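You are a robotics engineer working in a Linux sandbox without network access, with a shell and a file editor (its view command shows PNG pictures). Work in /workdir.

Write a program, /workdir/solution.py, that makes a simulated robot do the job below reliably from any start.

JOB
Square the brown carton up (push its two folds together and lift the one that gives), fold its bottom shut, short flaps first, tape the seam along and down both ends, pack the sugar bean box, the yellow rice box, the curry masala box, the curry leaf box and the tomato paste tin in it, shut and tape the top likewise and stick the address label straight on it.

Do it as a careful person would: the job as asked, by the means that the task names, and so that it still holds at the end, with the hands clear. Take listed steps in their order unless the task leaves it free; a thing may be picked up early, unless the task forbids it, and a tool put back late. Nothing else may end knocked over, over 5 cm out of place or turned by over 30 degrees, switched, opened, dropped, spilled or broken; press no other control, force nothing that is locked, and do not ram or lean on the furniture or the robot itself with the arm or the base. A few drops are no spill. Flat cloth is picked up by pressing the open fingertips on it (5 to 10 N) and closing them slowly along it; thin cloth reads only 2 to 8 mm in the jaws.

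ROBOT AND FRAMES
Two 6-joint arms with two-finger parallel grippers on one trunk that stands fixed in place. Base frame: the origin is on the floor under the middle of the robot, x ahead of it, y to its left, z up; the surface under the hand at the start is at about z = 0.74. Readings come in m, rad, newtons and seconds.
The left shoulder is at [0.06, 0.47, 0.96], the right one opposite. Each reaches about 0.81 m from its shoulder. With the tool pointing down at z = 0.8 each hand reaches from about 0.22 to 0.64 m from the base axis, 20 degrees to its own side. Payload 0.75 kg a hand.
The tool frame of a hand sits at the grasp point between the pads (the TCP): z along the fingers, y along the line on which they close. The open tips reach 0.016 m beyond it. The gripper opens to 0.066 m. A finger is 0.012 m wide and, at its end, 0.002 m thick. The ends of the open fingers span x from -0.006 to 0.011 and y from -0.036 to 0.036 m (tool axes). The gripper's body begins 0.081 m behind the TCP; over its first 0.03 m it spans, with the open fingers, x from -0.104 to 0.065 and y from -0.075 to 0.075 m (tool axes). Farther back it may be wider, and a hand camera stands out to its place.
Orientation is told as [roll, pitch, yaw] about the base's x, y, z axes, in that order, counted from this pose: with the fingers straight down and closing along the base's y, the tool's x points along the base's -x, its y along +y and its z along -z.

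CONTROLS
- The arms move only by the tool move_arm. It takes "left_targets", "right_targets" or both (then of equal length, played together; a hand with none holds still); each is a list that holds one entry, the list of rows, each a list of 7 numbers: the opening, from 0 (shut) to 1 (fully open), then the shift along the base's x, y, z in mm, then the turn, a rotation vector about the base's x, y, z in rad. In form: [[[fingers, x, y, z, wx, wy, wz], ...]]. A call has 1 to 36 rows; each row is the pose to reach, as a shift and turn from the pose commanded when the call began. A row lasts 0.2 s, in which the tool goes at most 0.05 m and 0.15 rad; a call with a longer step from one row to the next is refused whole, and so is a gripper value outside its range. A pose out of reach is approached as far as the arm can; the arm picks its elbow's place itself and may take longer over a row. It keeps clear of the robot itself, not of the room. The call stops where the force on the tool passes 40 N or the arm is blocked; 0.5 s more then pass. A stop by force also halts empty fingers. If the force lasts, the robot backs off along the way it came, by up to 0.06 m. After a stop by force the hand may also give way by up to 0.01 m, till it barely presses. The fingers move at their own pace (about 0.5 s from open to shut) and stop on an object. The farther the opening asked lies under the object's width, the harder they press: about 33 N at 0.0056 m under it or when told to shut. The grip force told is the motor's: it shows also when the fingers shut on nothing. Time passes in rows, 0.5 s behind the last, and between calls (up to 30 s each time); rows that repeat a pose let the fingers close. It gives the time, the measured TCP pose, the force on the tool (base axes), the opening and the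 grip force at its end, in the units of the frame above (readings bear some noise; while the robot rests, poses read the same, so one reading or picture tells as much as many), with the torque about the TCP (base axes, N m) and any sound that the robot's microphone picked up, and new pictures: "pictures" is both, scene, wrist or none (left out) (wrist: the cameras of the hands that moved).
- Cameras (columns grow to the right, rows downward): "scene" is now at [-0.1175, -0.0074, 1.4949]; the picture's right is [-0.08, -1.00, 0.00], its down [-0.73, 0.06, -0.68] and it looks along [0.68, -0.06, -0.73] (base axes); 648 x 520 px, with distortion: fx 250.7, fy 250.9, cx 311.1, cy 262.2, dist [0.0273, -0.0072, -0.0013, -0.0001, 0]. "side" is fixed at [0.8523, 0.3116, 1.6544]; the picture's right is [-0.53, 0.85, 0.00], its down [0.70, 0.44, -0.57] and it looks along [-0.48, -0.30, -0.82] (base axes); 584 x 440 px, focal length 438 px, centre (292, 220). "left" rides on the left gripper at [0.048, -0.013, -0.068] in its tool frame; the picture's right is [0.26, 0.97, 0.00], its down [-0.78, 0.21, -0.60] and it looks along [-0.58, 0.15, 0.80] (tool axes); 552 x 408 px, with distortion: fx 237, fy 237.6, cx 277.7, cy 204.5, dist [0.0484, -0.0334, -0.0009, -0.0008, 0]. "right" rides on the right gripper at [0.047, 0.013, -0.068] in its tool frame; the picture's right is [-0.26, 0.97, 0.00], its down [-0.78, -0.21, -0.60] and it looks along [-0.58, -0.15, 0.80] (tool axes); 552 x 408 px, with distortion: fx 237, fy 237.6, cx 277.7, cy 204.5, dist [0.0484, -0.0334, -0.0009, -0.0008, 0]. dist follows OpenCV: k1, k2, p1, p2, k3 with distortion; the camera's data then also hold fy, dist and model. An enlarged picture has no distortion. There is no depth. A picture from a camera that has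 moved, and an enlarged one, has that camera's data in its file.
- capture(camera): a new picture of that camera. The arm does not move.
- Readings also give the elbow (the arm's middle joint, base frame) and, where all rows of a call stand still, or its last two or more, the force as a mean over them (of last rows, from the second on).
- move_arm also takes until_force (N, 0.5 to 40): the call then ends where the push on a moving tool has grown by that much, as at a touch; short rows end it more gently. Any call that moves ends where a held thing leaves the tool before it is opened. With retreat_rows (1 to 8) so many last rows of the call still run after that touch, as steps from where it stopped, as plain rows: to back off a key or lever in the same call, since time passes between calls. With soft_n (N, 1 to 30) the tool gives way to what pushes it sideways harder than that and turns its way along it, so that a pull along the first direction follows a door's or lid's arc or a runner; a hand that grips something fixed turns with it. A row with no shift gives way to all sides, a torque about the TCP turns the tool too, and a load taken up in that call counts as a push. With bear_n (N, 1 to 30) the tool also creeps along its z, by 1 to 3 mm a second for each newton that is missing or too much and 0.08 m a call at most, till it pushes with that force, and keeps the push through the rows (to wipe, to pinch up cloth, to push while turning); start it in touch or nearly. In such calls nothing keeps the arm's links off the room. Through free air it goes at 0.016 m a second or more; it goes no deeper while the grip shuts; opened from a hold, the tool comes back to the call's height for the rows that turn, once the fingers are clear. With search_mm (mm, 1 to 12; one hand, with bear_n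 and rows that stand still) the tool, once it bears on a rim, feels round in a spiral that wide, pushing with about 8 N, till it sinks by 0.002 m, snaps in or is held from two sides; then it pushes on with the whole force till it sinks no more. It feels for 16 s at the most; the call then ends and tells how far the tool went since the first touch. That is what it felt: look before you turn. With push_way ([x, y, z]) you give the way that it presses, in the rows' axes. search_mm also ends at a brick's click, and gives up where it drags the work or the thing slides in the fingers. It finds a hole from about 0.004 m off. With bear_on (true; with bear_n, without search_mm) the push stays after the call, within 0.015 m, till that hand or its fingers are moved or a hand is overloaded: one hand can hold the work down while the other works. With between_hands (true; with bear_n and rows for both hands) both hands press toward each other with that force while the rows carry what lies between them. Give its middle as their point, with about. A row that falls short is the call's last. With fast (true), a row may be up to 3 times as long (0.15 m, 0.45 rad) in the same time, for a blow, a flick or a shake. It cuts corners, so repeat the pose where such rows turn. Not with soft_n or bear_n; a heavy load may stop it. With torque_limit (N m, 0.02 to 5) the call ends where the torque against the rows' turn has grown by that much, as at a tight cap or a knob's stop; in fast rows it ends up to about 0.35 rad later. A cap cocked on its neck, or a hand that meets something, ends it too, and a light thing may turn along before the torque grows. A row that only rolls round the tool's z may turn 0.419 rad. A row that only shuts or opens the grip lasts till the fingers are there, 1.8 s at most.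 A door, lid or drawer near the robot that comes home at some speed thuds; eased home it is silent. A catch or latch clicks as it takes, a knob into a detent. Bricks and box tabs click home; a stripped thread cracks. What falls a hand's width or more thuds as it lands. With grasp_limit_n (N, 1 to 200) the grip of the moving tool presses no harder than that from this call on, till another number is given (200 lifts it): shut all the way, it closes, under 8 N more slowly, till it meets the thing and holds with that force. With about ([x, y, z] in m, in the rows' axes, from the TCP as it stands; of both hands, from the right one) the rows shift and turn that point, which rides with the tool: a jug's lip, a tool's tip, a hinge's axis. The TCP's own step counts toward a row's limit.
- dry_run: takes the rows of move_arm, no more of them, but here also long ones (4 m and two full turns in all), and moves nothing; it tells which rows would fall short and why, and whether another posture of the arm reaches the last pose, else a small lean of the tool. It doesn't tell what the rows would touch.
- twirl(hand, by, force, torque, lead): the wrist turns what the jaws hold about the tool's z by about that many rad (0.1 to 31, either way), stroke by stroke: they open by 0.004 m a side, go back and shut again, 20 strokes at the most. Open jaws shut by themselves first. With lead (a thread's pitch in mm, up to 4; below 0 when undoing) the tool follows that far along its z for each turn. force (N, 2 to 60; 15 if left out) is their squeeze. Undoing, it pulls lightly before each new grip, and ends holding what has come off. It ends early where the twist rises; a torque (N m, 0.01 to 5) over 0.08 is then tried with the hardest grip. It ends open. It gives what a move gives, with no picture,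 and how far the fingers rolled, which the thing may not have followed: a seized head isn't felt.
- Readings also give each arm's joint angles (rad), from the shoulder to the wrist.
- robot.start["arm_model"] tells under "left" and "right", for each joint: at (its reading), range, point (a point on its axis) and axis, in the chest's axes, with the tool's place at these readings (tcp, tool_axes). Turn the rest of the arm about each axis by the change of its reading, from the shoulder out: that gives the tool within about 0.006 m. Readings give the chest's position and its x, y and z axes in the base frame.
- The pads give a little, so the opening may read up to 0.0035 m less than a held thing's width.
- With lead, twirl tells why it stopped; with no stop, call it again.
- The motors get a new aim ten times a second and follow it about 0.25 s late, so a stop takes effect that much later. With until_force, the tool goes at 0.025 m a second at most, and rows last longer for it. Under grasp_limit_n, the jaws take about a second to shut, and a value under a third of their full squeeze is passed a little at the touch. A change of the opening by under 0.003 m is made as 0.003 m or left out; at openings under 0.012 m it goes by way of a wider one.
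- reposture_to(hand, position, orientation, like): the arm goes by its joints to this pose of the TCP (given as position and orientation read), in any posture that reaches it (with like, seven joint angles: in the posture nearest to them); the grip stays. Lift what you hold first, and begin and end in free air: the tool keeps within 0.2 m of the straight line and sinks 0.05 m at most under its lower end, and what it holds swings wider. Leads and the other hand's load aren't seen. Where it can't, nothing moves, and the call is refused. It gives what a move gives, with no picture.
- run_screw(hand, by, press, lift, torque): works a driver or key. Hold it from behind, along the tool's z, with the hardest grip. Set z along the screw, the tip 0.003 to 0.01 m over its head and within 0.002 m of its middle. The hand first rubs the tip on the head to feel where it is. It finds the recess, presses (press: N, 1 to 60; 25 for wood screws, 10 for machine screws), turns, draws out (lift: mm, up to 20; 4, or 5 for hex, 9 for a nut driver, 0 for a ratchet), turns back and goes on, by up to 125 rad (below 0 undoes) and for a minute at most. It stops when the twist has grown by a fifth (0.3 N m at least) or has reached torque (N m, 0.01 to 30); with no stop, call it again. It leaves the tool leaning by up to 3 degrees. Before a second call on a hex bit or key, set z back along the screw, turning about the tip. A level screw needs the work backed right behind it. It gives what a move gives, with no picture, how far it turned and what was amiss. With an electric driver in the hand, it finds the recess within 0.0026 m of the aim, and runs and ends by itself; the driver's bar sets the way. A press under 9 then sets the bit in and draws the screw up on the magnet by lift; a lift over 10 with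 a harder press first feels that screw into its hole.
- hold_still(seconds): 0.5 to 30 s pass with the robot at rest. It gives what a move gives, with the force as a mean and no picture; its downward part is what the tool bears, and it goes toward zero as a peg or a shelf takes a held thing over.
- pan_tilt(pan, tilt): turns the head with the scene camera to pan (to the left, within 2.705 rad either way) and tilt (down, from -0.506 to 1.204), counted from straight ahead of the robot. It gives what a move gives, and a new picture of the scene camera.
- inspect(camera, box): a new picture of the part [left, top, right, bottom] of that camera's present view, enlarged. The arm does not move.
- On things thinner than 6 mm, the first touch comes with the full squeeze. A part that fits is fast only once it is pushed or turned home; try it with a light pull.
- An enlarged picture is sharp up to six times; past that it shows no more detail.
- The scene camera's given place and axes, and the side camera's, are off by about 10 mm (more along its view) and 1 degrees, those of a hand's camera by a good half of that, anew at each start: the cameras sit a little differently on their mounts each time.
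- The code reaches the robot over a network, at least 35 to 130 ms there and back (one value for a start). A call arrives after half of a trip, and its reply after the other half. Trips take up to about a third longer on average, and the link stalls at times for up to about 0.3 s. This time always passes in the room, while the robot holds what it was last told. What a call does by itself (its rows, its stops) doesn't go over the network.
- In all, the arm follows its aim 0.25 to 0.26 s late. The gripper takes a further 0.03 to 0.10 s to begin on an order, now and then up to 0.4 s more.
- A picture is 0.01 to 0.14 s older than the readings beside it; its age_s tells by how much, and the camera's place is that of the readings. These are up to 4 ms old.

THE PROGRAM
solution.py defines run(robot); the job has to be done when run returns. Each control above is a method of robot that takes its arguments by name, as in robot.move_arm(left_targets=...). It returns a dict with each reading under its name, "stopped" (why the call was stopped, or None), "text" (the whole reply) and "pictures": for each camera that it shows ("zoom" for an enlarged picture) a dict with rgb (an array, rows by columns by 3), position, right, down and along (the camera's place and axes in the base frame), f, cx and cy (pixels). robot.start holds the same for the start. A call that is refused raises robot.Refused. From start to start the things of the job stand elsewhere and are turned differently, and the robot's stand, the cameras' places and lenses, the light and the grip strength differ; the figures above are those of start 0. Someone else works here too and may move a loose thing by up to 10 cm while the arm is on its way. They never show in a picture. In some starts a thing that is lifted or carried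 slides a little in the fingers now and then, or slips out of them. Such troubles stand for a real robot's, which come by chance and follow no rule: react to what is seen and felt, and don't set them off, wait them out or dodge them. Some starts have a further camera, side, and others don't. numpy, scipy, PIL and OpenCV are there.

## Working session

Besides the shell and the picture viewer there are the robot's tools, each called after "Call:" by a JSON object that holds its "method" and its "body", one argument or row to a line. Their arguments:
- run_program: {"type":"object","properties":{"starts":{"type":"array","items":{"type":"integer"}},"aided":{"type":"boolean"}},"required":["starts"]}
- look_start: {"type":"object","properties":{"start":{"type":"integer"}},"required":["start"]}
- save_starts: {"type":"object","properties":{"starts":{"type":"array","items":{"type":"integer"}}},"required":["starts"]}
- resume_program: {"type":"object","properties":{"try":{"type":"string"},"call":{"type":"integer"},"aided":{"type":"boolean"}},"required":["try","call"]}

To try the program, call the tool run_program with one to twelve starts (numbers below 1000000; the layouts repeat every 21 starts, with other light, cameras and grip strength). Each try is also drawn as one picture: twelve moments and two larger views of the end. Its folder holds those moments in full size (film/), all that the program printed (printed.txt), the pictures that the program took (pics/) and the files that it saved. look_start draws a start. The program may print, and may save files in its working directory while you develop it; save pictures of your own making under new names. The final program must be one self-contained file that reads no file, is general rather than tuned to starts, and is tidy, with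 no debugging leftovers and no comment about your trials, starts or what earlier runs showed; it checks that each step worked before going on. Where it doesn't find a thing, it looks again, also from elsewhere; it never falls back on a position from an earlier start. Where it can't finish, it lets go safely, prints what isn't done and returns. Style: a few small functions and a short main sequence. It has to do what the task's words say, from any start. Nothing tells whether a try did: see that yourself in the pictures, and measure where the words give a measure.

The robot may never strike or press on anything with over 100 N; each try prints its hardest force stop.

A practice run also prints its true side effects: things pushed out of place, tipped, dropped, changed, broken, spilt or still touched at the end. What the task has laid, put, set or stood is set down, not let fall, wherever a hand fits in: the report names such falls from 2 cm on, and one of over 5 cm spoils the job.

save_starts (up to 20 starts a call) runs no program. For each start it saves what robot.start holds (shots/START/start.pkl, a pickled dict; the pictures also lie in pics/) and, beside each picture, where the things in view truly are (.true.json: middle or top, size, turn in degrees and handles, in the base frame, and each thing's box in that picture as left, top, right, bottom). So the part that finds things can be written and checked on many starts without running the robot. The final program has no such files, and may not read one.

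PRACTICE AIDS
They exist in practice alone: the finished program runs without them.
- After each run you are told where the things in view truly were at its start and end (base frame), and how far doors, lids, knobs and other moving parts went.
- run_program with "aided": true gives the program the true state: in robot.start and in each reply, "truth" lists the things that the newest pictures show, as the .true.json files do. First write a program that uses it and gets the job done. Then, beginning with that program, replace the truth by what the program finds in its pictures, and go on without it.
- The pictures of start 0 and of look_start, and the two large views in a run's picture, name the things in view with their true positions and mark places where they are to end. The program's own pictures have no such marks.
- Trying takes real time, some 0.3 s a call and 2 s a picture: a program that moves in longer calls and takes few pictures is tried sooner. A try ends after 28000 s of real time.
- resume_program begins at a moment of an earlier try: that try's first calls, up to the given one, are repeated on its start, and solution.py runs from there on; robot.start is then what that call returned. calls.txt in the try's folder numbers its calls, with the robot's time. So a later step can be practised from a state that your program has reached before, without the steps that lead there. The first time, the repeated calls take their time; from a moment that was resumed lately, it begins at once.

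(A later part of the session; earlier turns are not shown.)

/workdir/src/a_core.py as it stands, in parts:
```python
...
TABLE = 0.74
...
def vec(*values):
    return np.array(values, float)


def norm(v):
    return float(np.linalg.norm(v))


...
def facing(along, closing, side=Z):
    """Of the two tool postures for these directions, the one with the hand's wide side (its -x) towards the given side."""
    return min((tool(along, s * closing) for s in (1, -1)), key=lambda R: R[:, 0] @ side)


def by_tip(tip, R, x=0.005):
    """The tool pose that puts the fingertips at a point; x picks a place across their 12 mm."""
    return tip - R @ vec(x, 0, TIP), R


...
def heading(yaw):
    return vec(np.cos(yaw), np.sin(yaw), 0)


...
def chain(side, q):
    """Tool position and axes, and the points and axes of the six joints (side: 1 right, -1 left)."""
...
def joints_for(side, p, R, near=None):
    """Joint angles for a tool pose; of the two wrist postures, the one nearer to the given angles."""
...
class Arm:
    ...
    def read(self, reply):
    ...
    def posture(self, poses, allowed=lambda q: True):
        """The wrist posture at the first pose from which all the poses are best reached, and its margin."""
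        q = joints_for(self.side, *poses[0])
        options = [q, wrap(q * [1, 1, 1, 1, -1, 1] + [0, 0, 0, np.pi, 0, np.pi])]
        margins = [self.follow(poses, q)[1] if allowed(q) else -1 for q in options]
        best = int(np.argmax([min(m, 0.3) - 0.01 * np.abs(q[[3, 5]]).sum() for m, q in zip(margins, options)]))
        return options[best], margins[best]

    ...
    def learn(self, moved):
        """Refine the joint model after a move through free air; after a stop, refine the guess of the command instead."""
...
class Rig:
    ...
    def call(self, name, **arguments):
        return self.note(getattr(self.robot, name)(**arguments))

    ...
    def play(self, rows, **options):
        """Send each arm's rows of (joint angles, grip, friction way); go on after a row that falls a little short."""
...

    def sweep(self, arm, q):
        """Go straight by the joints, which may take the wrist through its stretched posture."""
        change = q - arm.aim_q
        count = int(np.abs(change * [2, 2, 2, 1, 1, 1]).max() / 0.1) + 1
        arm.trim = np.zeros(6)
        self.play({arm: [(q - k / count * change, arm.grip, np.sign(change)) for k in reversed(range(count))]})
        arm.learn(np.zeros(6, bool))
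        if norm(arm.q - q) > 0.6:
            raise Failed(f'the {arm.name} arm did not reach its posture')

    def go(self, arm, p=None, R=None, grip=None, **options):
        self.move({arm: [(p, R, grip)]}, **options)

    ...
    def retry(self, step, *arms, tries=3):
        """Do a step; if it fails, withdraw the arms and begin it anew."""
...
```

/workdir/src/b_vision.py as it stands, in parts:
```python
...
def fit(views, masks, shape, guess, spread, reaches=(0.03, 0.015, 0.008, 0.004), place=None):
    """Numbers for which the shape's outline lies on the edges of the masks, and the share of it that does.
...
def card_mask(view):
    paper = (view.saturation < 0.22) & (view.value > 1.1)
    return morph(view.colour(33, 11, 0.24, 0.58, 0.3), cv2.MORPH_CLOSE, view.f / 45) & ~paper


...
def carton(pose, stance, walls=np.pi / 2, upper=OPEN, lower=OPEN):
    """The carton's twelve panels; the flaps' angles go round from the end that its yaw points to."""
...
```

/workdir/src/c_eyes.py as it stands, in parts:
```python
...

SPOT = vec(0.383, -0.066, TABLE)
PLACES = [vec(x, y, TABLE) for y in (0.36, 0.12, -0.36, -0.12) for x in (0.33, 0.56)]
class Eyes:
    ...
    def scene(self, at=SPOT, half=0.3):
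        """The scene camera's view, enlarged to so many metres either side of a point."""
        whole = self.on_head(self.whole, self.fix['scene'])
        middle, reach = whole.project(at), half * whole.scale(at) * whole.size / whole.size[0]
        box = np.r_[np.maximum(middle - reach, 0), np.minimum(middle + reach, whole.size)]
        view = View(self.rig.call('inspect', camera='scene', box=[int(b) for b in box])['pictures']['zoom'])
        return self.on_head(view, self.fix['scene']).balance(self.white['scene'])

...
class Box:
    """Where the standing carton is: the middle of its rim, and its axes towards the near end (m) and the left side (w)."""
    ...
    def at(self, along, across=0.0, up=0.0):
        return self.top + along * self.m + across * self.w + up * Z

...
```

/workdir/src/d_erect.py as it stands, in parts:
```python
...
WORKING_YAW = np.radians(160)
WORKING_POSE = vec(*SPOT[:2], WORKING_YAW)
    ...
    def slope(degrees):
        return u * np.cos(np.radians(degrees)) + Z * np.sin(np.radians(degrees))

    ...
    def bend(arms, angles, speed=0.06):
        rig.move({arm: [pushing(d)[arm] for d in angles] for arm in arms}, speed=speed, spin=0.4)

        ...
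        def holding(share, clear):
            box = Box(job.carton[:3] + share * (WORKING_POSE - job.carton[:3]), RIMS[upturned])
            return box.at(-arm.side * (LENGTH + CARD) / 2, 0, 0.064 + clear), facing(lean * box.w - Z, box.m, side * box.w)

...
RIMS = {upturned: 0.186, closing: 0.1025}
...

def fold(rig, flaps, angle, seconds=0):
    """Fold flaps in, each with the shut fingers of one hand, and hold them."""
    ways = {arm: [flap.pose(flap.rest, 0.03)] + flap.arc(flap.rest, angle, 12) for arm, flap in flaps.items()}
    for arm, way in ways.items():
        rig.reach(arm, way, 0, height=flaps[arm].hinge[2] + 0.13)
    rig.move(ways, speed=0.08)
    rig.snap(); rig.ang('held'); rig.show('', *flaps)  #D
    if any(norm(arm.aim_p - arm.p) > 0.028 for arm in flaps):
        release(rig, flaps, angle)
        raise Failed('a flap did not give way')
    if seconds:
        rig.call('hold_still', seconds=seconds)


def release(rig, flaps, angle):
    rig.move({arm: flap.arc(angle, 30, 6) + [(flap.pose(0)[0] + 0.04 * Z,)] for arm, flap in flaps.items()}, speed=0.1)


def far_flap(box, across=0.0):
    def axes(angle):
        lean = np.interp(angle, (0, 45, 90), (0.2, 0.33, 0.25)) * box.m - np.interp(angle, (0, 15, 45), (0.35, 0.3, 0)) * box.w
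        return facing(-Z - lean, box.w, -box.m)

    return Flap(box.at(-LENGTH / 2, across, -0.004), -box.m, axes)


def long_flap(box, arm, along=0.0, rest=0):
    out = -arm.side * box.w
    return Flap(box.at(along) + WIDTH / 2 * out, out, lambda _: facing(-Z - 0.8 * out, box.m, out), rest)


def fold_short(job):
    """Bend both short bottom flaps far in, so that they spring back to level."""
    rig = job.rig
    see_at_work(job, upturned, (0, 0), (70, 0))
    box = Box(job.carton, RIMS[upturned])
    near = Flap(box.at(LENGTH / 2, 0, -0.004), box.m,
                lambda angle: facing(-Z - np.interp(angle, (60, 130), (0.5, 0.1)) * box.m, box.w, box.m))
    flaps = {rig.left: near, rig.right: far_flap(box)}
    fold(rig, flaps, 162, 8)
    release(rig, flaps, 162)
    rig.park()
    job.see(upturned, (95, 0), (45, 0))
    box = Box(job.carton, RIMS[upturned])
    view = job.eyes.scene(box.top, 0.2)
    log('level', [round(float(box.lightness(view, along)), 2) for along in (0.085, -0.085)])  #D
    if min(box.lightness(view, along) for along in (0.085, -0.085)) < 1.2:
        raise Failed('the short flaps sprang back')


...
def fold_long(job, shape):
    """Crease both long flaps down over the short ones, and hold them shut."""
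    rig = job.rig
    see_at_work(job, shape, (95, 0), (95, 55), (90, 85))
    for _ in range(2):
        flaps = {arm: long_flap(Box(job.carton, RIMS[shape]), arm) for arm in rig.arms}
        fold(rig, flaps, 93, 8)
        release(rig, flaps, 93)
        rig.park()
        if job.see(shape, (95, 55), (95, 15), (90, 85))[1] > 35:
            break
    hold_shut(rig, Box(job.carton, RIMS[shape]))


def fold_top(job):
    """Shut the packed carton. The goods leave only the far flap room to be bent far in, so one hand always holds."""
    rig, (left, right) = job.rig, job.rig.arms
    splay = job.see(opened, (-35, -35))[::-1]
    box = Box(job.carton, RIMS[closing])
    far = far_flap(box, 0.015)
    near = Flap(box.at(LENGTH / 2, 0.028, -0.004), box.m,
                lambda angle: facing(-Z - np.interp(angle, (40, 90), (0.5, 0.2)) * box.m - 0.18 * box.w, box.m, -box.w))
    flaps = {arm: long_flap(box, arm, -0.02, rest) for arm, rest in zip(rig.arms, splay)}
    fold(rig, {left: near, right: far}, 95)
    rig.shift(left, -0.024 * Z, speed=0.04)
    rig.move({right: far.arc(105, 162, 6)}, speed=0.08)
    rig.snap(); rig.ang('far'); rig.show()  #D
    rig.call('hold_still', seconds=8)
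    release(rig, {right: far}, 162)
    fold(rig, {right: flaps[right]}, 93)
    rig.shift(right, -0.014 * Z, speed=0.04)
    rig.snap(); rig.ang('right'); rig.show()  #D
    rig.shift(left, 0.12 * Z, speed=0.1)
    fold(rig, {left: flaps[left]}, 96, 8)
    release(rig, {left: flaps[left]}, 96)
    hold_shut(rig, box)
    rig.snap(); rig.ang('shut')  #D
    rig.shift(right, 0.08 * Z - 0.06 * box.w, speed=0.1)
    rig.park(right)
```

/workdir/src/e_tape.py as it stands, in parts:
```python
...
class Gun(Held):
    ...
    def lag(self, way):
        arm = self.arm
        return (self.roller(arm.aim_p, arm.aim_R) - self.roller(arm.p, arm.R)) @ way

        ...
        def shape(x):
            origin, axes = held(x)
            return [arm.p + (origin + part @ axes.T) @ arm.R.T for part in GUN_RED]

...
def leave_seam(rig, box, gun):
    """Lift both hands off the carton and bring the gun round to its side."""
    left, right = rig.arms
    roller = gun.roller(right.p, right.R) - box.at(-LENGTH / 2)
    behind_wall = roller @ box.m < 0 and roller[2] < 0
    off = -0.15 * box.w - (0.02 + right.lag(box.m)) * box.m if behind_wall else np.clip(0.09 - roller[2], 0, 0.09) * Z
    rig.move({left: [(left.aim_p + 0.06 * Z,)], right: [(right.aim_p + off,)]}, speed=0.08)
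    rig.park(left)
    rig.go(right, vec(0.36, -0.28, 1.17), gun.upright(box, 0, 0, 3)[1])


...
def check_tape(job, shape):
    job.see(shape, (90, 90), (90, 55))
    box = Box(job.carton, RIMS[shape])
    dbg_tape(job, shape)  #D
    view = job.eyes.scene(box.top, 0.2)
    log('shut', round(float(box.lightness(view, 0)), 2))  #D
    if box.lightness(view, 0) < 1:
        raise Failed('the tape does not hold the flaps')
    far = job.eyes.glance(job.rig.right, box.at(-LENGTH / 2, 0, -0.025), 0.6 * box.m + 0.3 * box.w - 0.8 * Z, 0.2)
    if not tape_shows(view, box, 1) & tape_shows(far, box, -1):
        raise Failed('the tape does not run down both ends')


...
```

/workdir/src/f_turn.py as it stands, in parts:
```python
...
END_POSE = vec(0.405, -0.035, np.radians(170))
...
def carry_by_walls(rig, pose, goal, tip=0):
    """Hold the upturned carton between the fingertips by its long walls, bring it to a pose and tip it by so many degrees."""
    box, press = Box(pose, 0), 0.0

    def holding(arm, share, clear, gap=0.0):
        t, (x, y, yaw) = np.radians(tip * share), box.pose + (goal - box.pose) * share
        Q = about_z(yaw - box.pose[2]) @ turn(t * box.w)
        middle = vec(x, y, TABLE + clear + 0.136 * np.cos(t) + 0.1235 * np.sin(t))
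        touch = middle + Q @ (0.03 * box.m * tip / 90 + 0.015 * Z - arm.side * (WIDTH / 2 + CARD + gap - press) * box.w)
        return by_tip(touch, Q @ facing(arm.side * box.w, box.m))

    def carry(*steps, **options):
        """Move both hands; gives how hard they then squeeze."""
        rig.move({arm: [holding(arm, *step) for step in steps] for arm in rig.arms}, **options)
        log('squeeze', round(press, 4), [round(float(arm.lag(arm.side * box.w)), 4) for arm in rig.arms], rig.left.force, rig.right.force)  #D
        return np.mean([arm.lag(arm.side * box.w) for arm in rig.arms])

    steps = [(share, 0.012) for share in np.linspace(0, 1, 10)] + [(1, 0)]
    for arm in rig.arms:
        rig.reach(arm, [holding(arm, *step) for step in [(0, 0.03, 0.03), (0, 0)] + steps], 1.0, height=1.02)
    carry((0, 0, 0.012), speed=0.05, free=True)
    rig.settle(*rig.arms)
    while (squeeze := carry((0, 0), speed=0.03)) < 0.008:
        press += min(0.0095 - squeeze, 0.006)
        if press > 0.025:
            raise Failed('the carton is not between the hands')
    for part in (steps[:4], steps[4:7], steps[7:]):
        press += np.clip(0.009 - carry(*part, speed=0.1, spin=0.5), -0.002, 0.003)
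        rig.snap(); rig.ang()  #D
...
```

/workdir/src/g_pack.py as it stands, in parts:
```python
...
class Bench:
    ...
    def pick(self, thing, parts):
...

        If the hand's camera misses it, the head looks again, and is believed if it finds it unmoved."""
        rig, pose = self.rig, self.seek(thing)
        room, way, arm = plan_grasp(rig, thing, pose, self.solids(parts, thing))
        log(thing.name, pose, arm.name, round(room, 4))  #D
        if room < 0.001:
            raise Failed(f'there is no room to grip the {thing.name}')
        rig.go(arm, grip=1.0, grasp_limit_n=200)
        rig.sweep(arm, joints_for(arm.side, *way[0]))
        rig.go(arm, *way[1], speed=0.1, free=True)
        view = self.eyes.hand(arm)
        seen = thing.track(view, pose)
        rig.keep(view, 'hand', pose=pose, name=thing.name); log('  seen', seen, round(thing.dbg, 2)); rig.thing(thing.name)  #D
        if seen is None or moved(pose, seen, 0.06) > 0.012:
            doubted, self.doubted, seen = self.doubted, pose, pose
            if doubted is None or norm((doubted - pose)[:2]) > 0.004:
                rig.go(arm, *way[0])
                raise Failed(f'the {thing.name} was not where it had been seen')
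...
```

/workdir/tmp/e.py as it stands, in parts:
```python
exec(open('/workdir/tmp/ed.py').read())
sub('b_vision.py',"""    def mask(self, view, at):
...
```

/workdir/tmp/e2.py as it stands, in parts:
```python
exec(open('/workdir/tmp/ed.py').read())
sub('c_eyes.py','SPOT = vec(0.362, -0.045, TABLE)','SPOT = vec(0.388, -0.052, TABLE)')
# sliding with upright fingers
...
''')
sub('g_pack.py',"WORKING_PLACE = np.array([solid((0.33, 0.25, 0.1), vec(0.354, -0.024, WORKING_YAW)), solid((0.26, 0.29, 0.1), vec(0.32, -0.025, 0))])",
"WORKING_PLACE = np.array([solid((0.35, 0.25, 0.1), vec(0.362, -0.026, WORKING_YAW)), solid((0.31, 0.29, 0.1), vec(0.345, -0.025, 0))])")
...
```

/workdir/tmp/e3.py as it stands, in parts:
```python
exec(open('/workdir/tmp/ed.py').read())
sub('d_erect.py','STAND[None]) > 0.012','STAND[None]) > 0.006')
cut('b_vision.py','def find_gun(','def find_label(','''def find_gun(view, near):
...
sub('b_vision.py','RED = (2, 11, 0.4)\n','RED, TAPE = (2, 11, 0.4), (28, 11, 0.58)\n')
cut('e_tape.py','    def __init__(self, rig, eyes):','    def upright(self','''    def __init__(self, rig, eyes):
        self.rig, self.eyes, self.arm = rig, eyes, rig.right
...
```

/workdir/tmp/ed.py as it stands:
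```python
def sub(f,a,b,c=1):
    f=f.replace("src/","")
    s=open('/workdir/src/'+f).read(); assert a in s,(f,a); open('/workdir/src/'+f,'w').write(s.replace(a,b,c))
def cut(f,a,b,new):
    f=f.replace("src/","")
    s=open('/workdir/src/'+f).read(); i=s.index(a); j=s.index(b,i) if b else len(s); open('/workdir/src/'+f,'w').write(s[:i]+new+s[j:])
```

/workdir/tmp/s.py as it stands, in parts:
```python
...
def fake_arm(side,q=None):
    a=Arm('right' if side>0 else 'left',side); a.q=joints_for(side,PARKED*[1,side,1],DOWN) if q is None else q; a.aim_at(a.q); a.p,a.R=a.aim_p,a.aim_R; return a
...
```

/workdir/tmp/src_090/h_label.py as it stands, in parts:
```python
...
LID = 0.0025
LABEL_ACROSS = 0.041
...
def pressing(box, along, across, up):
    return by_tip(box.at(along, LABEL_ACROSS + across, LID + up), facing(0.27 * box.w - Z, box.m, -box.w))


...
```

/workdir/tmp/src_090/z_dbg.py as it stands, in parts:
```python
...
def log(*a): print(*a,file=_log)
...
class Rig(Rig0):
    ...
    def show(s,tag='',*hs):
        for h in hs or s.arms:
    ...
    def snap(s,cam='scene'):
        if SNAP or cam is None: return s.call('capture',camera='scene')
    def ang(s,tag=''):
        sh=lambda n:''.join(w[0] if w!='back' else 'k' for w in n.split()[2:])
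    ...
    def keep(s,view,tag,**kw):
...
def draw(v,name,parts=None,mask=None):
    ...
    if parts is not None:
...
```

```bash
cd /workdir; cat > tmp/e1.py <<'E'
exec(open('/workdir/tmp/ed.py').read())
sub('c_eyes.py','SPOT = vec(0.383, -0.066, TABLE)','SPOT = vec(0.384, -0.055, TABLE)')
cut('a_core.py','    def sweep(self, arm, q):','        arm.learn(np.zeros(6, bool))','''    def sweep(self, arm, q, arch=0.0):
        """Go straight by the joints, which may take the wrist through its stretched posture.

        The shoulder lifts the tool where it would dip, and midway to so much above its lower end."""
        change, level = q - arm.aim_q, min(arm.aim_p[2], chain(arm.side, q)[0][2])
        way = [arm.aim_q]
        for t in np.linspace(0, 1, int(np.abs(change * [2, 2, 2, 1, 1, 1]).max() / 0.1) + 2)[1:]:
            way.append(arm.aim_q + t * change)
            p = chain(arm.side, way[-1])[0]
            way[-1][1] -= max(level + arch * np.sin(np.pi * t) - p[2], 0) / max(norm((p - arm.shoulder)[:2]), 0.2)
        arm.trim = np.zeros(6)
        self.play({arm: [(after, arm.grip, np.sign(after - before)) for before, after in zip(way, way[1:])]})
''')
sub('g_pack.py','''        rig.sweep(arm, joints_for(arm.side, *way[0]))
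        rig.go(arm, *way[1], speed=0.1, free=True)''','''        rig.sweep(arm, joints_for(arm.side, *way[0]), 0.04)
        rig.go(arm, *way[1], speed=0.1, free=True)''')
sub('g_pack.py','''        rig.sweep(arm, joints_for(arm.side, *way[0]))
        dbg_held''','''        rig.sweep(arm, joints_for(arm.side, *way[0]), 0.06)
        dbg_held''')
sub('d_erect.py','def fold(rig, flaps, angle, seconds=0):','def fold(rig, flaps, angle):')
sub('d_erect.py','''    if seconds:
        rig.call('hold_still', seconds=seconds)
''','')
sub('d_erect.py','''def far_flap(box, across=0.0):''','''def crease(rig, flaps):
    """Fold long flaps right down, making up for the arms' give, and hold them long enough to keep the bend."""
    fold(rig, flaps, 94)
    rig.move({arm: [(arm.aim_p - np.clip(arm.lag(-Z) - 0.006, 0, 0.012) * Z,)] for arm in flaps}, speed=0.04)
    rig.snap(); rig.ang('crease'); rig.show('', *flaps)  #D
    rig.call('hold_still', seconds=8)
    release(rig, flaps, 94)


def far_flap(box, across=0.0):''')
sub('d_erect.py','''    fold(rig, flaps, 162, 8)
''','''    fold(rig, flaps, 162)
    rig.call('hold_still', seconds=8)
''')
sub('d_erect.py','''        flaps = {arm: long_flap(Box(job.carton, RIMS[shape]), arm) for arm in rig.arms}
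        fold(rig, flaps, 93, 8)
        release(rig, flaps, 93)
''','''        crease(rig, {arm: long_flap(Box(job.carton, RIMS[shape]), arm) for arm in rig.arms})
''')
sub('d_erect.py','''    fold(rig, {left: flaps[left]}, 96, 8)
    release(rig, {left: flaps[left]}, 96)
''','''    crease(rig, {left: flaps[left]})
''')
sub('e_tape.py','rig.move({left: [(left.aim_p + 0.06 * Z,)], right:','rig.move({left: [(left.aim_p + 0.095 * Z,)], right:')
sub('e_tape.py','''    box = Box(job.carton, RIMS[shape])
    rig.retry(gun.take, rig.right)
''','''    box = Box(job.carton, RIMS[shape])
    dbg_still(job, shape)  #D
    rig.retry(gun.take, rig.right)
''')
sub('h_label.py','''    return by_tip(box.at(along, LABEL_ACROSS + across, LID + up), facing(0.27 * box.w - Z, box.m, -box.w))''','''    closing_line = heading(max(box.pose[2], WORKING_YAW))
    return by_tip(box.at(along, LABEL_ACROSS + across, LID + up), facing(0.27 * box.w - Z, closing_line, -box.w))''')
sub('f_turn.py','''        return by_tip(touch, Q @ facing(arm.side * box.w, box.m))''','''        return by_tip(touch, Q @ facing(arm.side * box.w - slope[arm] * Z, box.m))''')
sub('f_turn.py','''    box, press = Box(pose, 0), 0.0
''','''    box, press, slope = Box(pose, 0), 0.0, {}
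''')
sub('f_turn.py','''        rig.reach(arm, [holding(arm, *step) for step in [(0, 0.03, 0.03), (0, 0)] + steps], 1.0, height=1.02)
''','''        for slope[arm] in (0, 0.35, 0.7):
            way = [holding(arm, *step) for step in [(0, 0.03, 0.03), (0, 0)] + steps]
            if arm.posture(way)[1] > 0.03:
                break
        rig.reach(arm, way, 1.0, height=1.02)
''')
open('/workdir/src/z_dbg.py','a').write('''def dbg_still(job,shape):
    box=Box(job.carton,RIMS[shape]); v=job.eyes.scene(box.top,.3); g=np.r_[job.carton[:3],1.57,1.57]
    x,s=fit([v],[card_mask(v)],shape,g,vec(.02,.02,.1,.01,.01)); job.rig.keep(v,'still',x=g,shape=shape.__name__); draw(v,'still',shape(x)); log('still',((x-g)[:3]*[1000,1000,57.3]).round(1),round(s,2)); job.rig.ang()
''')
E
python3 tmp/e1.py; cat > tmp/g6.py <<'E'
exec(open('/workdir/tmp/s.py').read())
class Stop(Exception): pass
class R_:
    arms=(fake_arm(-1),fake_arm(1))
    def reach(s,arm,way,*a,**k): print('  ',arm.name,round(arm.posture(way)[1],2),round(-way[0][1][2,2],2),end='')
    def move(s,*a,**k): raise Stop
for pose in [(.409,.049,128),(.407,.014,132),(.38,-.02,138),(.42,-.1,175),(.31,.01,180),(.38,-.1,160),(.46,-.05,160),(.35,0,110)]:
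    print(pose,end='')
    try: carry_by_walls(R_(),vec(*pose[:2],np.radians(pose[2])),WORKING_POSE)
    except Stop: print()
try: carry_by_walls(R_(),WORKING_POSE,END_POSE,90)
except Stop: print()
E
python3 tmp/g6.py; ./b.sh None 99 0
```

```text
(0.409, 0.049, 128)   left -0.15 0.57   right 0.4 -0.0
(0.407, 0.014, 132)   left -0.15 0.57   right 0.4 -0.0
(0.38, -0.02, 138)   left 0.12 0.33   right 0.4 -0.0
(0.42, -0.1, 175)   left 0.32 -0.0   right 0.35 -0.0
(0.31, 0.01, 180)   left 0.32 -0.0   right 0.4 -0.0
(0.38, -0.1, 160)   left 0.27 -0.0   right 0.33 -0.0
(0.46, -0.05, 160)   left 0.12 -0.0   right 0.4 -0.0
(0.35, 0, 110)   left -0.15 0.57   right 0.34 -0.0
   left 0.33 -0.0   right 0.37 -0.0
```

```bash
cd /workdir && ls src && wc -l src/*.py && ls runs | tail -5 && cat b.sh final.sh sum.sh
```

```text
a_core.py
b_vision.py
c_eyes.py
d_erect.py
e_tape.py
f_turn.py
g_pack.py
h_label.py
i_main.py
z_dbg.py
   465 src/a_core.py
   371 src/b_vision.py
   205 src/c_eyes.py
   368 src/d_erect.py
   296 src/e_tape.py
    92 src/f_turn.py
   227 src/g_pack.py
   134 src/h_label.py
    38 src/i_main.py
   106 src/z_dbg.py
  2302 total
091_start78
091_start79
091_start80
091_start83
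091_start87
#!/bin/bash
# b.sh [ck|None] [until] [snap]   dev build
cd /workdir; ck=${1:-None}; [[ $ck != None && $ck != {* ]] && ck="'$ck'"
(cat src/[a-z]_*.py; printf "SNAP=${3:-1}\ndef run(robot): go(robot,$ck,${2:-99})\n") > solution.py && python3 -m py_compile solution.py
#!/bin/bash
cd /workdir; cat src/[a-y]_*.py | grep -v '#D$' > solution.py && python3 -m py_compile solution.py && python3 -m pyflakes solution.py 2>/dev/null; wc -l solution.py
#!/bin/bash
# sum.sh run : short summary of the logs
for d in $(ls -d /workdir/runs/$1_* | sort -V); do n=${d##*start}; echo "== $n (layout $((n%21)))"; grep -E "TROUBLE|FAILED|STOP|DONE|Traceback|Error|label at|REFUSED|thud${2:+|$2}" $d/log.txt $d/printed.txt -h | sed 's/(the readings are from after.*//; s/; the commanded pose is.*one//' | cut -c1-150 | head -${3:-12}; done
```

```bash
cd /workdir && cat src/a_core.py
```

```text
"""Erect a carton, tape its bottom, pack it, tape its top and label it."""
import contextlib
import copy
import itertools
import re

import cv2
import numpy as np
from scipy.spatial.transform import Rotation

X, Y, Z = np.eye(3)
TABLE = 0.74
DOWN = np.diag([-1.0, 1.0, -1.0])
TIP, JAWS = 0.0165, 0.066
ROW_TIME = 0.2
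SHOULDER, PARKED = np.array([[0.06, -0.47, 0.96], [0.33, -0.42, 1.05]])
NO_LOAD = (0.0, np.zeros(3))
JOINT_LIMITS = np.array([[-1.2, 2.0], [-1.81, 1.22], [0.04, 3.10], [-3.05, 3.05], [-1.83, 2.19], [-3.05, 3.05]])
JOINT_STIFFNESS = np.array([250.0, 270.0, 250.0, 80.0, 120.0, 60.0])


class Failed(Exception):
    """A step of the job could not be done."""


# ---------------------------------------------------------------- geometry

def vec(*values):
    return np.array(values, float)


def norm(v):
    return float(np.linalg.norm(v))


def unit(v):
    return np.asarray(v, float) / np.linalg.norm(v)


def turn(rotation_vector):
    return Rotation.from_rotvec(rotation_vector).as_matrix()


def rot(axis, degrees):
    return turn(unit(axis) * np.radians(degrees))


def rotvec(R):
    return Rotation.from_matrix(R).as_rotvec()


def tool(along, closing):
    """Tool axes with the fingers pointing along one direction and closing along another."""
    z = unit(along)
    y = unit(closing - np.dot(closing, z) * z)
    return np.column_stack([np.cross(y, z), y, z])


def facing(along, closing, side=Z):
    """Of the two tool postures for these directions, the one with the hand's wide side (its -x) towards the given side."""
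    return min((tool(along, s * closing) for s in (1, -1)), key=lambda R: R[:, 0] @ side)


def by_tip(tip, R, x=0.005):
    """The tool pose that puts the fingertips at a point; x picks a place across their 12 mm."""
    return tip - R @ vec(x, 0, TIP), R


def between(a, b, share):
    return a[0] + share * (b[0] - a[0]), turn(share * rotvec(b[1] @ a[1].T)) @ a[1]


def apart(a, b, metres, radians):
    """The distance of two poses, counted in steps of the given size."""
    return max(norm(b[0] - a[0]) / metres, norm(rotvec(b[1] @ a[1].T)) / radians)


def heading(yaw):
    return vec(np.cos(yaw), np.sin(yaw), 0)


def about_y(a):
    c, s = np.cos(a), np.sin(a)
    return np.array([[c, 0, s], [0, 1, 0], [-s, 0, c]])


def about_z(a):
    c, s = np.cos(a), np.sin(a)
    return np.array([[c, -s, 0], [s, c, 0], [0, 0, 1]])


def wrap(a, period=2 * np.pi):
    return (a + period / 2) % period - period / 2


# ---------------------------------------------------------------- arms

def chain(side, q):
    """Tool position and axes, and the points and axes of the six joints (side: 1 right, -1 left)."""
    shoulder = SHOULDER * [1, side, 1]
    upper = about_z(side * q[0]) @ about_y(q[1])
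    elbow = shoulder + upper @ vec(0.0595, 0, 0.3)
    fore = upper @ about_y(q[2])
    wrist = elbow + 0.3 * fore[:, 2]
    hand = fore @ about_z(side * q[3]) @ about_y(q[4])
    points = np.array([shoulder, shoulder, elbow, wrist, wrist, wrist])
    axes = np.array([side * Z, upper[:, 1], upper[:, 1], side * fore[:, 2], hand[:, 1], side * hand[:, 2]])
    return wrist + 0.1998 * hand[:, 2], hand @ about_z(side * q[5]), points, axes


def joints_for(side, p, R, near=None):
    """Joint angles for a tool pose; of the two wrist postures, the one nearer to the given angles."""
    d = p - 0.1998 * R[:, 2] - SHOULDER * [1, side, 1]
    upper, offset = np.hypot(0.0595, 0.3), np.arctan2(0.0595, 0.3)
    waist = np.arctan2(d[1], d[0])
    bend = np.arccos(np.clip((d @ d - upper ** 2 - 0.09) / (0.6 * upper), -1, 1))
    lean = np.arctan2(np.hypot(d[0], d[1]), d[2]) - np.arctan2(0.3 * np.sin(bend), upper + 0.3 * np.cos(bend))
    M = (about_z(waist) @ about_y(lean + bend)).T @ R
    options = [vec(side * waist, lean - offset, bend + offset, side * np.arctan2(f * M[1, 2], f * M[0, 2]),
                   f * np.arccos(np.clip(M[2, 2], -1, 1)), side * np.arctan2(f * M[2, 1], -f * M[2, 0]))
               for f in (1, -1)]
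    if near is None:
        return options[0]
    return min((near + wrap(q - near) for q in options), key=lambda q: norm(q - near))


class Arm:
    """One arm, with a model of how far its soft joints trail their command."""

    def __init__(self, name, side):
        self.name, self.side, self.shoulder = name, side, SHOULDER * [1, side, 1]
        self.grip = 1.0
        self.offset = np.zeros(6)
        self.way = np.zeros(6)
        self.trim = np.zeros(6)
        self.load = NO_LOAD
        self.friction = vec(0.003, 0.018, 0.0075, 0.002, 0.003, 0.003)
        self.sag = vec(0, 0.0031, 0.0012, 0.012, 0.006, 0)
        self.doubt = [np.diag([(0.4 * f) ** 2, (0.3 * s) ** 2]) for f, s in zip(self.friction, self.sag)]

    def read(self, reply):
        n = self.name
        self.read_p = vec(*reply[n + '_position'])
        self.read_R = Rotation.from_euler('xyz', reply[n + '_orientation']).as_matrix() @ DOWN
        coarse = np.delete(vec(*reply[n + '_joint angles']), 2)
        fine = joints_for(self.side, self.read_p, self.read_R, coarse)
        self.q = (fine if np.abs(fine - coarse).max() < 0.008 else coarse) + self.offset
        self.p, self.R = chain(self.side, self.q)[:2]
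        self.force = vec(*reply[n + '_contact_force'])
        self.width = reply[n + '_gripper_width']

    def rezero(self, offset):
        change, self.offset = offset - self.offset, offset
        self.q = self.q + change
        self.p, self.R = chain(self.side, self.q)[:2]
        self.aim_at(self.aim_q + change)

    def outward(self, at):
        """The level direction from the shoulder to a point."""
        return unit((at - self.shoulder) * [1, 1, 0])

    def within(self, at, radius):
        """A point, drawn in level to so far from the shoulder if it lies farther."""
        return at - max((at - self.shoulder) @ self.outward(at) - radius, 0) * self.outward(at)

    def margin(self, q):
        """How far (rad) a posture is from joint limits and from a stretched elbow."""
        q = q - self.offset
        return min((q - JOINT_LIMITS[:, 0]).min(), (JOINT_LIMITS[:, 1] - q).min(), q[2] - 0.35)

    def follow(self, poses, q):
        """Joint angles along straight lines through the poses from posture q, and the margin of that way."""
        way, worst = [], self.margin(q)
        for pose in poses:
            start = chain(self.side, q)[:2]
            count = int(apart(start, pose, 0.03, 0.12)) + 1
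            for t in np.arange(1, count + 1) / count:
                last, q = q, joints_for(self.side, *between(start, pose, t), q)
                worst = min(worst, self.margin(q), max(0.6 - np.abs(q - last).max(), 0.03))
            way.append(q)
        return way, worst

    def posture(self, poses, allowed=lambda q: True):
        """The wrist posture at the first pose from which all the poses are best reached, and its margin."""
        q = joints_for(self.side, *poses[0])
        options = [q, wrap(q * [1, 1, 1, 1, -1, 1] + [0, 0, 0, np.pi, 0, np.pi])]
        margins = [self.follow(poses, q)[1] if allowed(q) else -1 for q in options]
        best = int(np.argmax([min(m, 0.3) - 0.01 * np.abs(q[[3, 5]]).sum() for m, q in zip(margins, options)]))
        return options[best], margins[best]

    def terms(self, q, way):
        """Per joint: friction term, own weight's torque, and the give under what the hand carries."""
        p, R, points, axes = chain(self.side, q)

        def torque(weight, at):
            return np.einsum('ij,ij->i', axes, np.cross(at - points, weight * Z))

        own = (torque(3.9, points[2]) * [1, 1, 0, 0, 0, 0]
               + torque(9.8, (points[2] + points[3]) / 2) * [1, 1, 1, 0, 0, 0] + torque(8.8, p - 0.12 * R[:, 2]))
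        carried = torque(self.load[0], p + R @ self.load[1])
        drag = way * vec(1, 0.62 + 0.06 * abs(own[1] + carried[1]), 1, 1, 1, 1)
        return drag, own, carried / JOINT_STIFFNESS

    def lead(self, q, way):
        """How far the command has to lie beyond the joint angles wanted."""
        drag, own, give = self.terms(q, way)
        return self.friction * drag + self.sag * own + give

    def command(self, q, way):
        return chain(self.side, q - self.offset + self.lead(q, way) + self.trim)[:2]

    def observed_lead(self):
        return joints_for(self.side, *self.sent, self.q) + self.offset - self.q

    def learn(self, moved):
        """Refine the joint model after a move through free air; after a stop, refine the guess of the command instead."""
        if self.adrift:
            self.sent = self.command(self.q, self.way)
            return
        miss = self.observed_lead() - self.lead(self.q, self.way)
        drag, own, _ = self.terms(self.q, self.way)
        for i in np.flatnonzero(moved & (np.abs(miss) < 0.025)):
            h = vec(drag[i], own[i])
            gain = self.doubt[i] @ h / (h @ self.doubt[i] @ h + 0.003 ** 2)
            self.friction[i] += gain[0] * miss[i]
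            self.sag[i] += gain[1] * miss[i]
            self.doubt[i] = self.doubt[i] - np.outer(gain, h @ self.doubt[i])

    def aim_at(self, q):
        self.aim_q = q
        self.aim_p, self.aim_R = chain(self.side, q)[:2]

    def lag(self, way):
        """How far the arm is held back in a direction; it presses with about 1.2 N for each millimetre."""
        return (self.aim_p - self.p) @ way

    def holds(self, thickness):
        return self.grip == 0 and abs(self.width - thickness) < min(0.6 * thickness, 0.008)

    def resume_from_reading(self):
        """After a stop the command is not told; take it from where the arm rests."""
        self.way, self.trim, self.adrift = np.zeros(6), np.zeros(6), True
        self.aim_at(self.q)
        self.sent = self.command(self.q, self.way)


def lay_rows(paths, speed, spin):
    """Cut each arm's waypoints (position, axes, grip; None keeps a value) into rows of joint angles and grip."""
    now = {a: (a.aim_p, a.aim_R, a.grip, a.aim_q) for a in paths}
    rows = {a: [] for a in paths}
    for k in range(max(map(len, paths.values()))):
        goal, count = {}, 1.0
        for a, path in paths.items():
            given = tuple(path[min(k, len(path) - 1)]) + (None, None)
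            goal[a] = tuple(old if new is None else new for new, old in zip(given[:3], now[a]))
            count = max(count, apart(now[a], goal[a], speed * ROW_TIME, spin * ROW_TIME))
        count = int(np.ceil(count - 1e-6))
        for a in paths:
            q = now[a][3]
            for t in np.arange(1, count + 1) / count:
                q = joints_for(a.side, *between(now[a], goal[a], t), q)
                rows[a].append((q, goal[a][2]))
            now[a] = (*goal[a], q)
    return rows


def next_call(rows):
    """The commands of one call, in steps that the robot accepts: (poses, their row, how many rows are done by then)."""
    now, steps = {a: a.sent for a in rows[0]}, []
    for k, row in enumerate(rows):
        goal = {a: a.command(q, way) for a, (q, _, way) in row.items()}
        count = int(max(apart(now[a], goal[a], 0.049, 0.148) for a in row)) + 1
        steps += [({a: between(now[a], goal[a], n / count) for a in row}, row, k + n // count) for n in range(1, count + 1)]
        now = goal
    return steps[:int(np.ceil(len(steps) / np.ceil(len(steps) / 36)))]


class Rig:
    """The robot: both arms and the cameras."""

    def __init__(self, robot):
        self.robot = robot
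        self.left, self.right = Arm('left', -1), Arm('right', 1)
        self.arms = (self.left, self.right)
        self.sounds = ''
        self.note(robot.start)
        for arm in self.arms:
            arm.resume_from_reading()

    def note(self, reply):
        if 'left_position' in reply:
            for arm in self.arms:
                arm.read(reply)
        self.sounds += ' '.join(re.findall(r'heard: .*', reply['text']))
        return reply

    def call(self, name, **arguments):
        return self.note(getattr(self.robot, name)(**arguments))

    def assume(self, arm, q):
        """Go to a posture through free air, by an absolute pose, so that the command is known exactly."""
        try:
            self.reposture(arm, q)
        except self.robot.Refused:
            raised = joints_for(arm.side, PARKED * [1, arm.side, 1], DOWN)[:3]
            for goal in (np.r_[raised, arm.aim_q[3:]], np.r_[raised, q[3:]], q):
                self.sweep(arm, goal)

    def reposture(self, arm, q):
        arm.way, arm.trim = np.zeros(6), np.zeros(6)
        p, R = arm.command(q, arm.way)
        self.call('reposture_to', hand=arm.name, position=p.tolist(), like=np.insert(q, 2, 0).tolist(),
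                  orientation=Rotation.from_matrix(R @ DOWN).as_euler('xyz').tolist())
        arm.sent, arm.adrift = (p, R), False
        arm.aim_at(q)

    def park(self, *arms):
        for arm in arms or self.arms:
            if not self.parked(arm):
                self.assume(arm, joints_for(arm.side, PARKED * [1, arm.side, 1], DOWN))

    def parked(self, arm):
        return apart((arm.aim_p, arm.aim_R), (PARKED * [1, arm.side, 1], DOWN), 0.001, 0.01) < 1

    def play(self, rows, **options):
        """Send each arm's rows of (joint angles, grip, friction way); go on after a row that falls a little short."""
        rows = [dict(zip(rows, row)) for row in zip(*rows.values())]
        while rows:
            steps = next_call(rows)
            targets = {a.name + '_targets': [[[float(row[a][1]), *(1000 * (poses[a][0] - a.sent[0])).tolist(),
                                               *rotvec(poses[a][1] @ a.sent[1].T).tolist()] for poses, row, _ in steps]]
                       for a in rows[0]}
            reply = self.call('move_arm', **targets, **options)
            short = re.findall(r'(left|right) hand out of reach.*?row (\d+).*?short by ([\d.]+) m', reply['text'])
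            poses, row, done = steps[min((int(n) for _, n, _ in short), default=len(steps)) - 1]
            for a, (q, a.grip, a.way) in row.items():
                a.sent = a.command(a.q, a.way) if any(name == a.name for name, _, _ in short) else poses[a]
                a.aim_at(joints_for(a.side, *chain(a.side, q)[:2], a.q))
            if reply['stopped'] or any(float(metres) > 0.035 for _, _, metres in short):
                for a in row:
                    a.resume_from_reading()
                raise Failed(reply['stopped'] or 'a pose was out of reach')
            rows = rows[max(done, 1) if short else done:]

    def move(self, paths, speed=0.2, spin=0.7, hold=0, free=False, **options):
        """Move the arms through their waypoints together; free says that they touch nothing at the end.

        Where the joints' friction turns round, its slack is taken up first, lest the standing arm count as blocked."""
        rows, travel, slack = {}, {}, {}
        for arm, laid in lay_rows(paths, speed, spin).items():
            q0, way, run = arm.aim_q, arm.way, np.zeros(6)
            rows[arm] = []
            for q, grip in laid + laid[-1:] * hold:
                step = q - q0
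                run = np.where(step * run < 0, step, run + step)
                q0, way = q, np.clip(way + step / 0.0015, -1, 1)
                rows[arm].append((q, grip, way))
            travel[arm] = np.abs(run) > 0.03
            if free:
                arm.trim = np.zeros(6)
            way = rows[arm][0][2]
            if norm(arm.command(arm.aim_q, way)[0] - arm.sent[0]) > 0.022:
                log(f'[{self.n}] slack', arm.name, round(norm(arm.command(arm.aim_q, way)[0] - arm.sent[0]), 3))  #D
                slack[arm] = [(arm.aim_q, arm.grip, (arm.way + way) / 2)]
        self.play(slack)
        self.play(rows, **options)
        if free:
            for arm in paths:
                arm.learn(travel[arm])

    def sweep(self, arm, q, arch=0.0):
        """Go straight by the joints, which may take the wrist through its stretched posture.

        The shoulder lifts the tool where it would dip, and midway to so much above its lower end."""
        change, level = q - arm.aim_q, min(arm.aim_p[2], chain(arm.side, q)[0][2])
        way = [arm.aim_q]
        for t in np.linspace(0, 1, int(np.abs(change * [2, 2, 2, 1, 1, 1]).max() / 0.1) + 2)[1:]:
            way.append(arm.aim_q + t * change)
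            p = chain(arm.side, way[-1])[0]
            way[-1][1] -= max(level + arch * np.sin(np.pi * t) - p[2], 0) / max(norm((p - arm.shoulder)[:2]), 0.2)
        arm.trim = np.zeros(6)
        self.play({arm: [(after, arm.grip, np.sign(after - before)) for before, after in zip(way, way[1:])]})
        arm.learn(np.zeros(6, bool))
        if norm(arm.q - q) > 0.6:
            raise Failed(f'the {arm.name} arm did not reach its posture')

    def go(self, arm, p=None, R=None, grip=None, **options):
        self.move({arm: [(p, R, grip)]}, **options)

    def shift(self, arm, d, **options):
        self.go(arm, arm.aim_p + d, **options)

    def glide(self, arm, p, R, like=None):
        """Through free air: straight where the wrist allows it, else by the joints."""
        (q,), margin = arm.follow([(p, R)], arm.aim_q)
        if margin > 0.05 and (like is None or norm(q - like) < 0.1):
            self.go(arm, p, R, speed=0.25, free=True)
        else:
            self.assume(arm, arm.posture([(p, R)])[0] if like is None else like)

    def reach(self, arm, poses, grip=None, height=1.08):
        """Travel above everything to the first of the poses, in a posture that suits them all."""
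        p, R = poses[0]
        wrist = vec(p[0], p[1], max(height, p[2])) - 0.2 * R[:, 2]
        above = arm.within(wrist, np.sqrt(0.59 ** 2 - (wrist - arm.shoulder)[2] ** 2)) + 0.2 * R[:, 2]
        q, margin = arm.posture(poses)
        if margin < 0:
            raise Failed(f'the {arm.name} hand cannot reach {np.round(p, 2)}')
        if arm.aim_p[2] < height - 0.01:
            self.glide(arm, vec(*arm.aim_p[:2], height), arm.aim_R)
        if grip is not None and grip != arm.grip:
            self.go(arm, grip=grip)
        high = joints_for(arm.side, above, R, q)
        self.glide(arm, above, R, high if arm.margin(high) > 0.05 else None)
        self.glide(arm, p, R, q)

    def settle(self, *arms, within=0.0015, tries=2):
        """In free air, take out what is left of the joints' lag."""
        for _ in range(tries):
            rows = {}
            for a in arms:
                if norm(a.aim_p - a.p) > within or norm(rotvec(a.aim_R @ a.R.T)) > 8 * within:
                    error = a.aim_q - a.q
                    way = np.where(np.abs(error) > 0.0015, np.sign(error), a.way)
                    seen = a.observed_lead() - a.lead(a.q, a.way)
                    a.trim = np.where(way * a.way > 0, seen, 0.3 * seen).clip(-0.03, 0.03)
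                    rows[a] = [(a.aim_q, a.grip, way)] * 2
            if rows:
                self.play(rows)

    def pinch(self, ways, thickness):
        """Bring the open fingers along their ways, shut them, and check that they hold something so thick."""
        self.move(ways, speed=0.06, free=True)
        self.settle(*ways)
        if any(norm(arm.aim_p - arm.p) > 0.012 for arm in ways):
            raise Failed('the fingers did not get to what they were to grip')
        self.move({arm: [(None, None, 0)] for arm in ways}, hold=4)
        self.show('pinch', *ways)  #D
        if not all(arm.holds(thickness) for arm in ways):
            raise Failed('the fingers missed what they were to grip')

    def withdraw(self, *arms):
        """Let go, draw the hands back and up, and park them."""
        arms = [arm for arm in arms or self.arms if not self.parked(arm)]
        for arm in arms:
            self.go(arm, grip=min(arm.width / JAWS + 0.3, 1), hold=2, grasp_limit_n=200)
            arm.load = NO_LOAD
        for arm in arms:
            for way in (-0.05 * arm.aim_R[:, 2], 0.05 * Z, 0.05 * Z, 0.05 * Z):
                if arm.aim_p[2] < 1.07 and arm.follow([(arm.aim_p + way, arm.aim_R)], arm.aim_q)[1] > 0.03:
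                    with contextlib.suppress(Failed):
                        self.shift(arm, way, speed=0.08)
        for arm in arms:
            self.park(arm)

    def retry(self, step, *arms, tries=3):
        """Do a step; if it fails, withdraw the arms and begin it anew."""
        for left in reversed(range(tries)):
            try:
                return step()
            except (Failed, self.robot.Refused) as trouble:
                self.trouble(trouble)  #D
                if not left:
                    raise Failed(trouble) from None
                self.withdraw(*arms)
```

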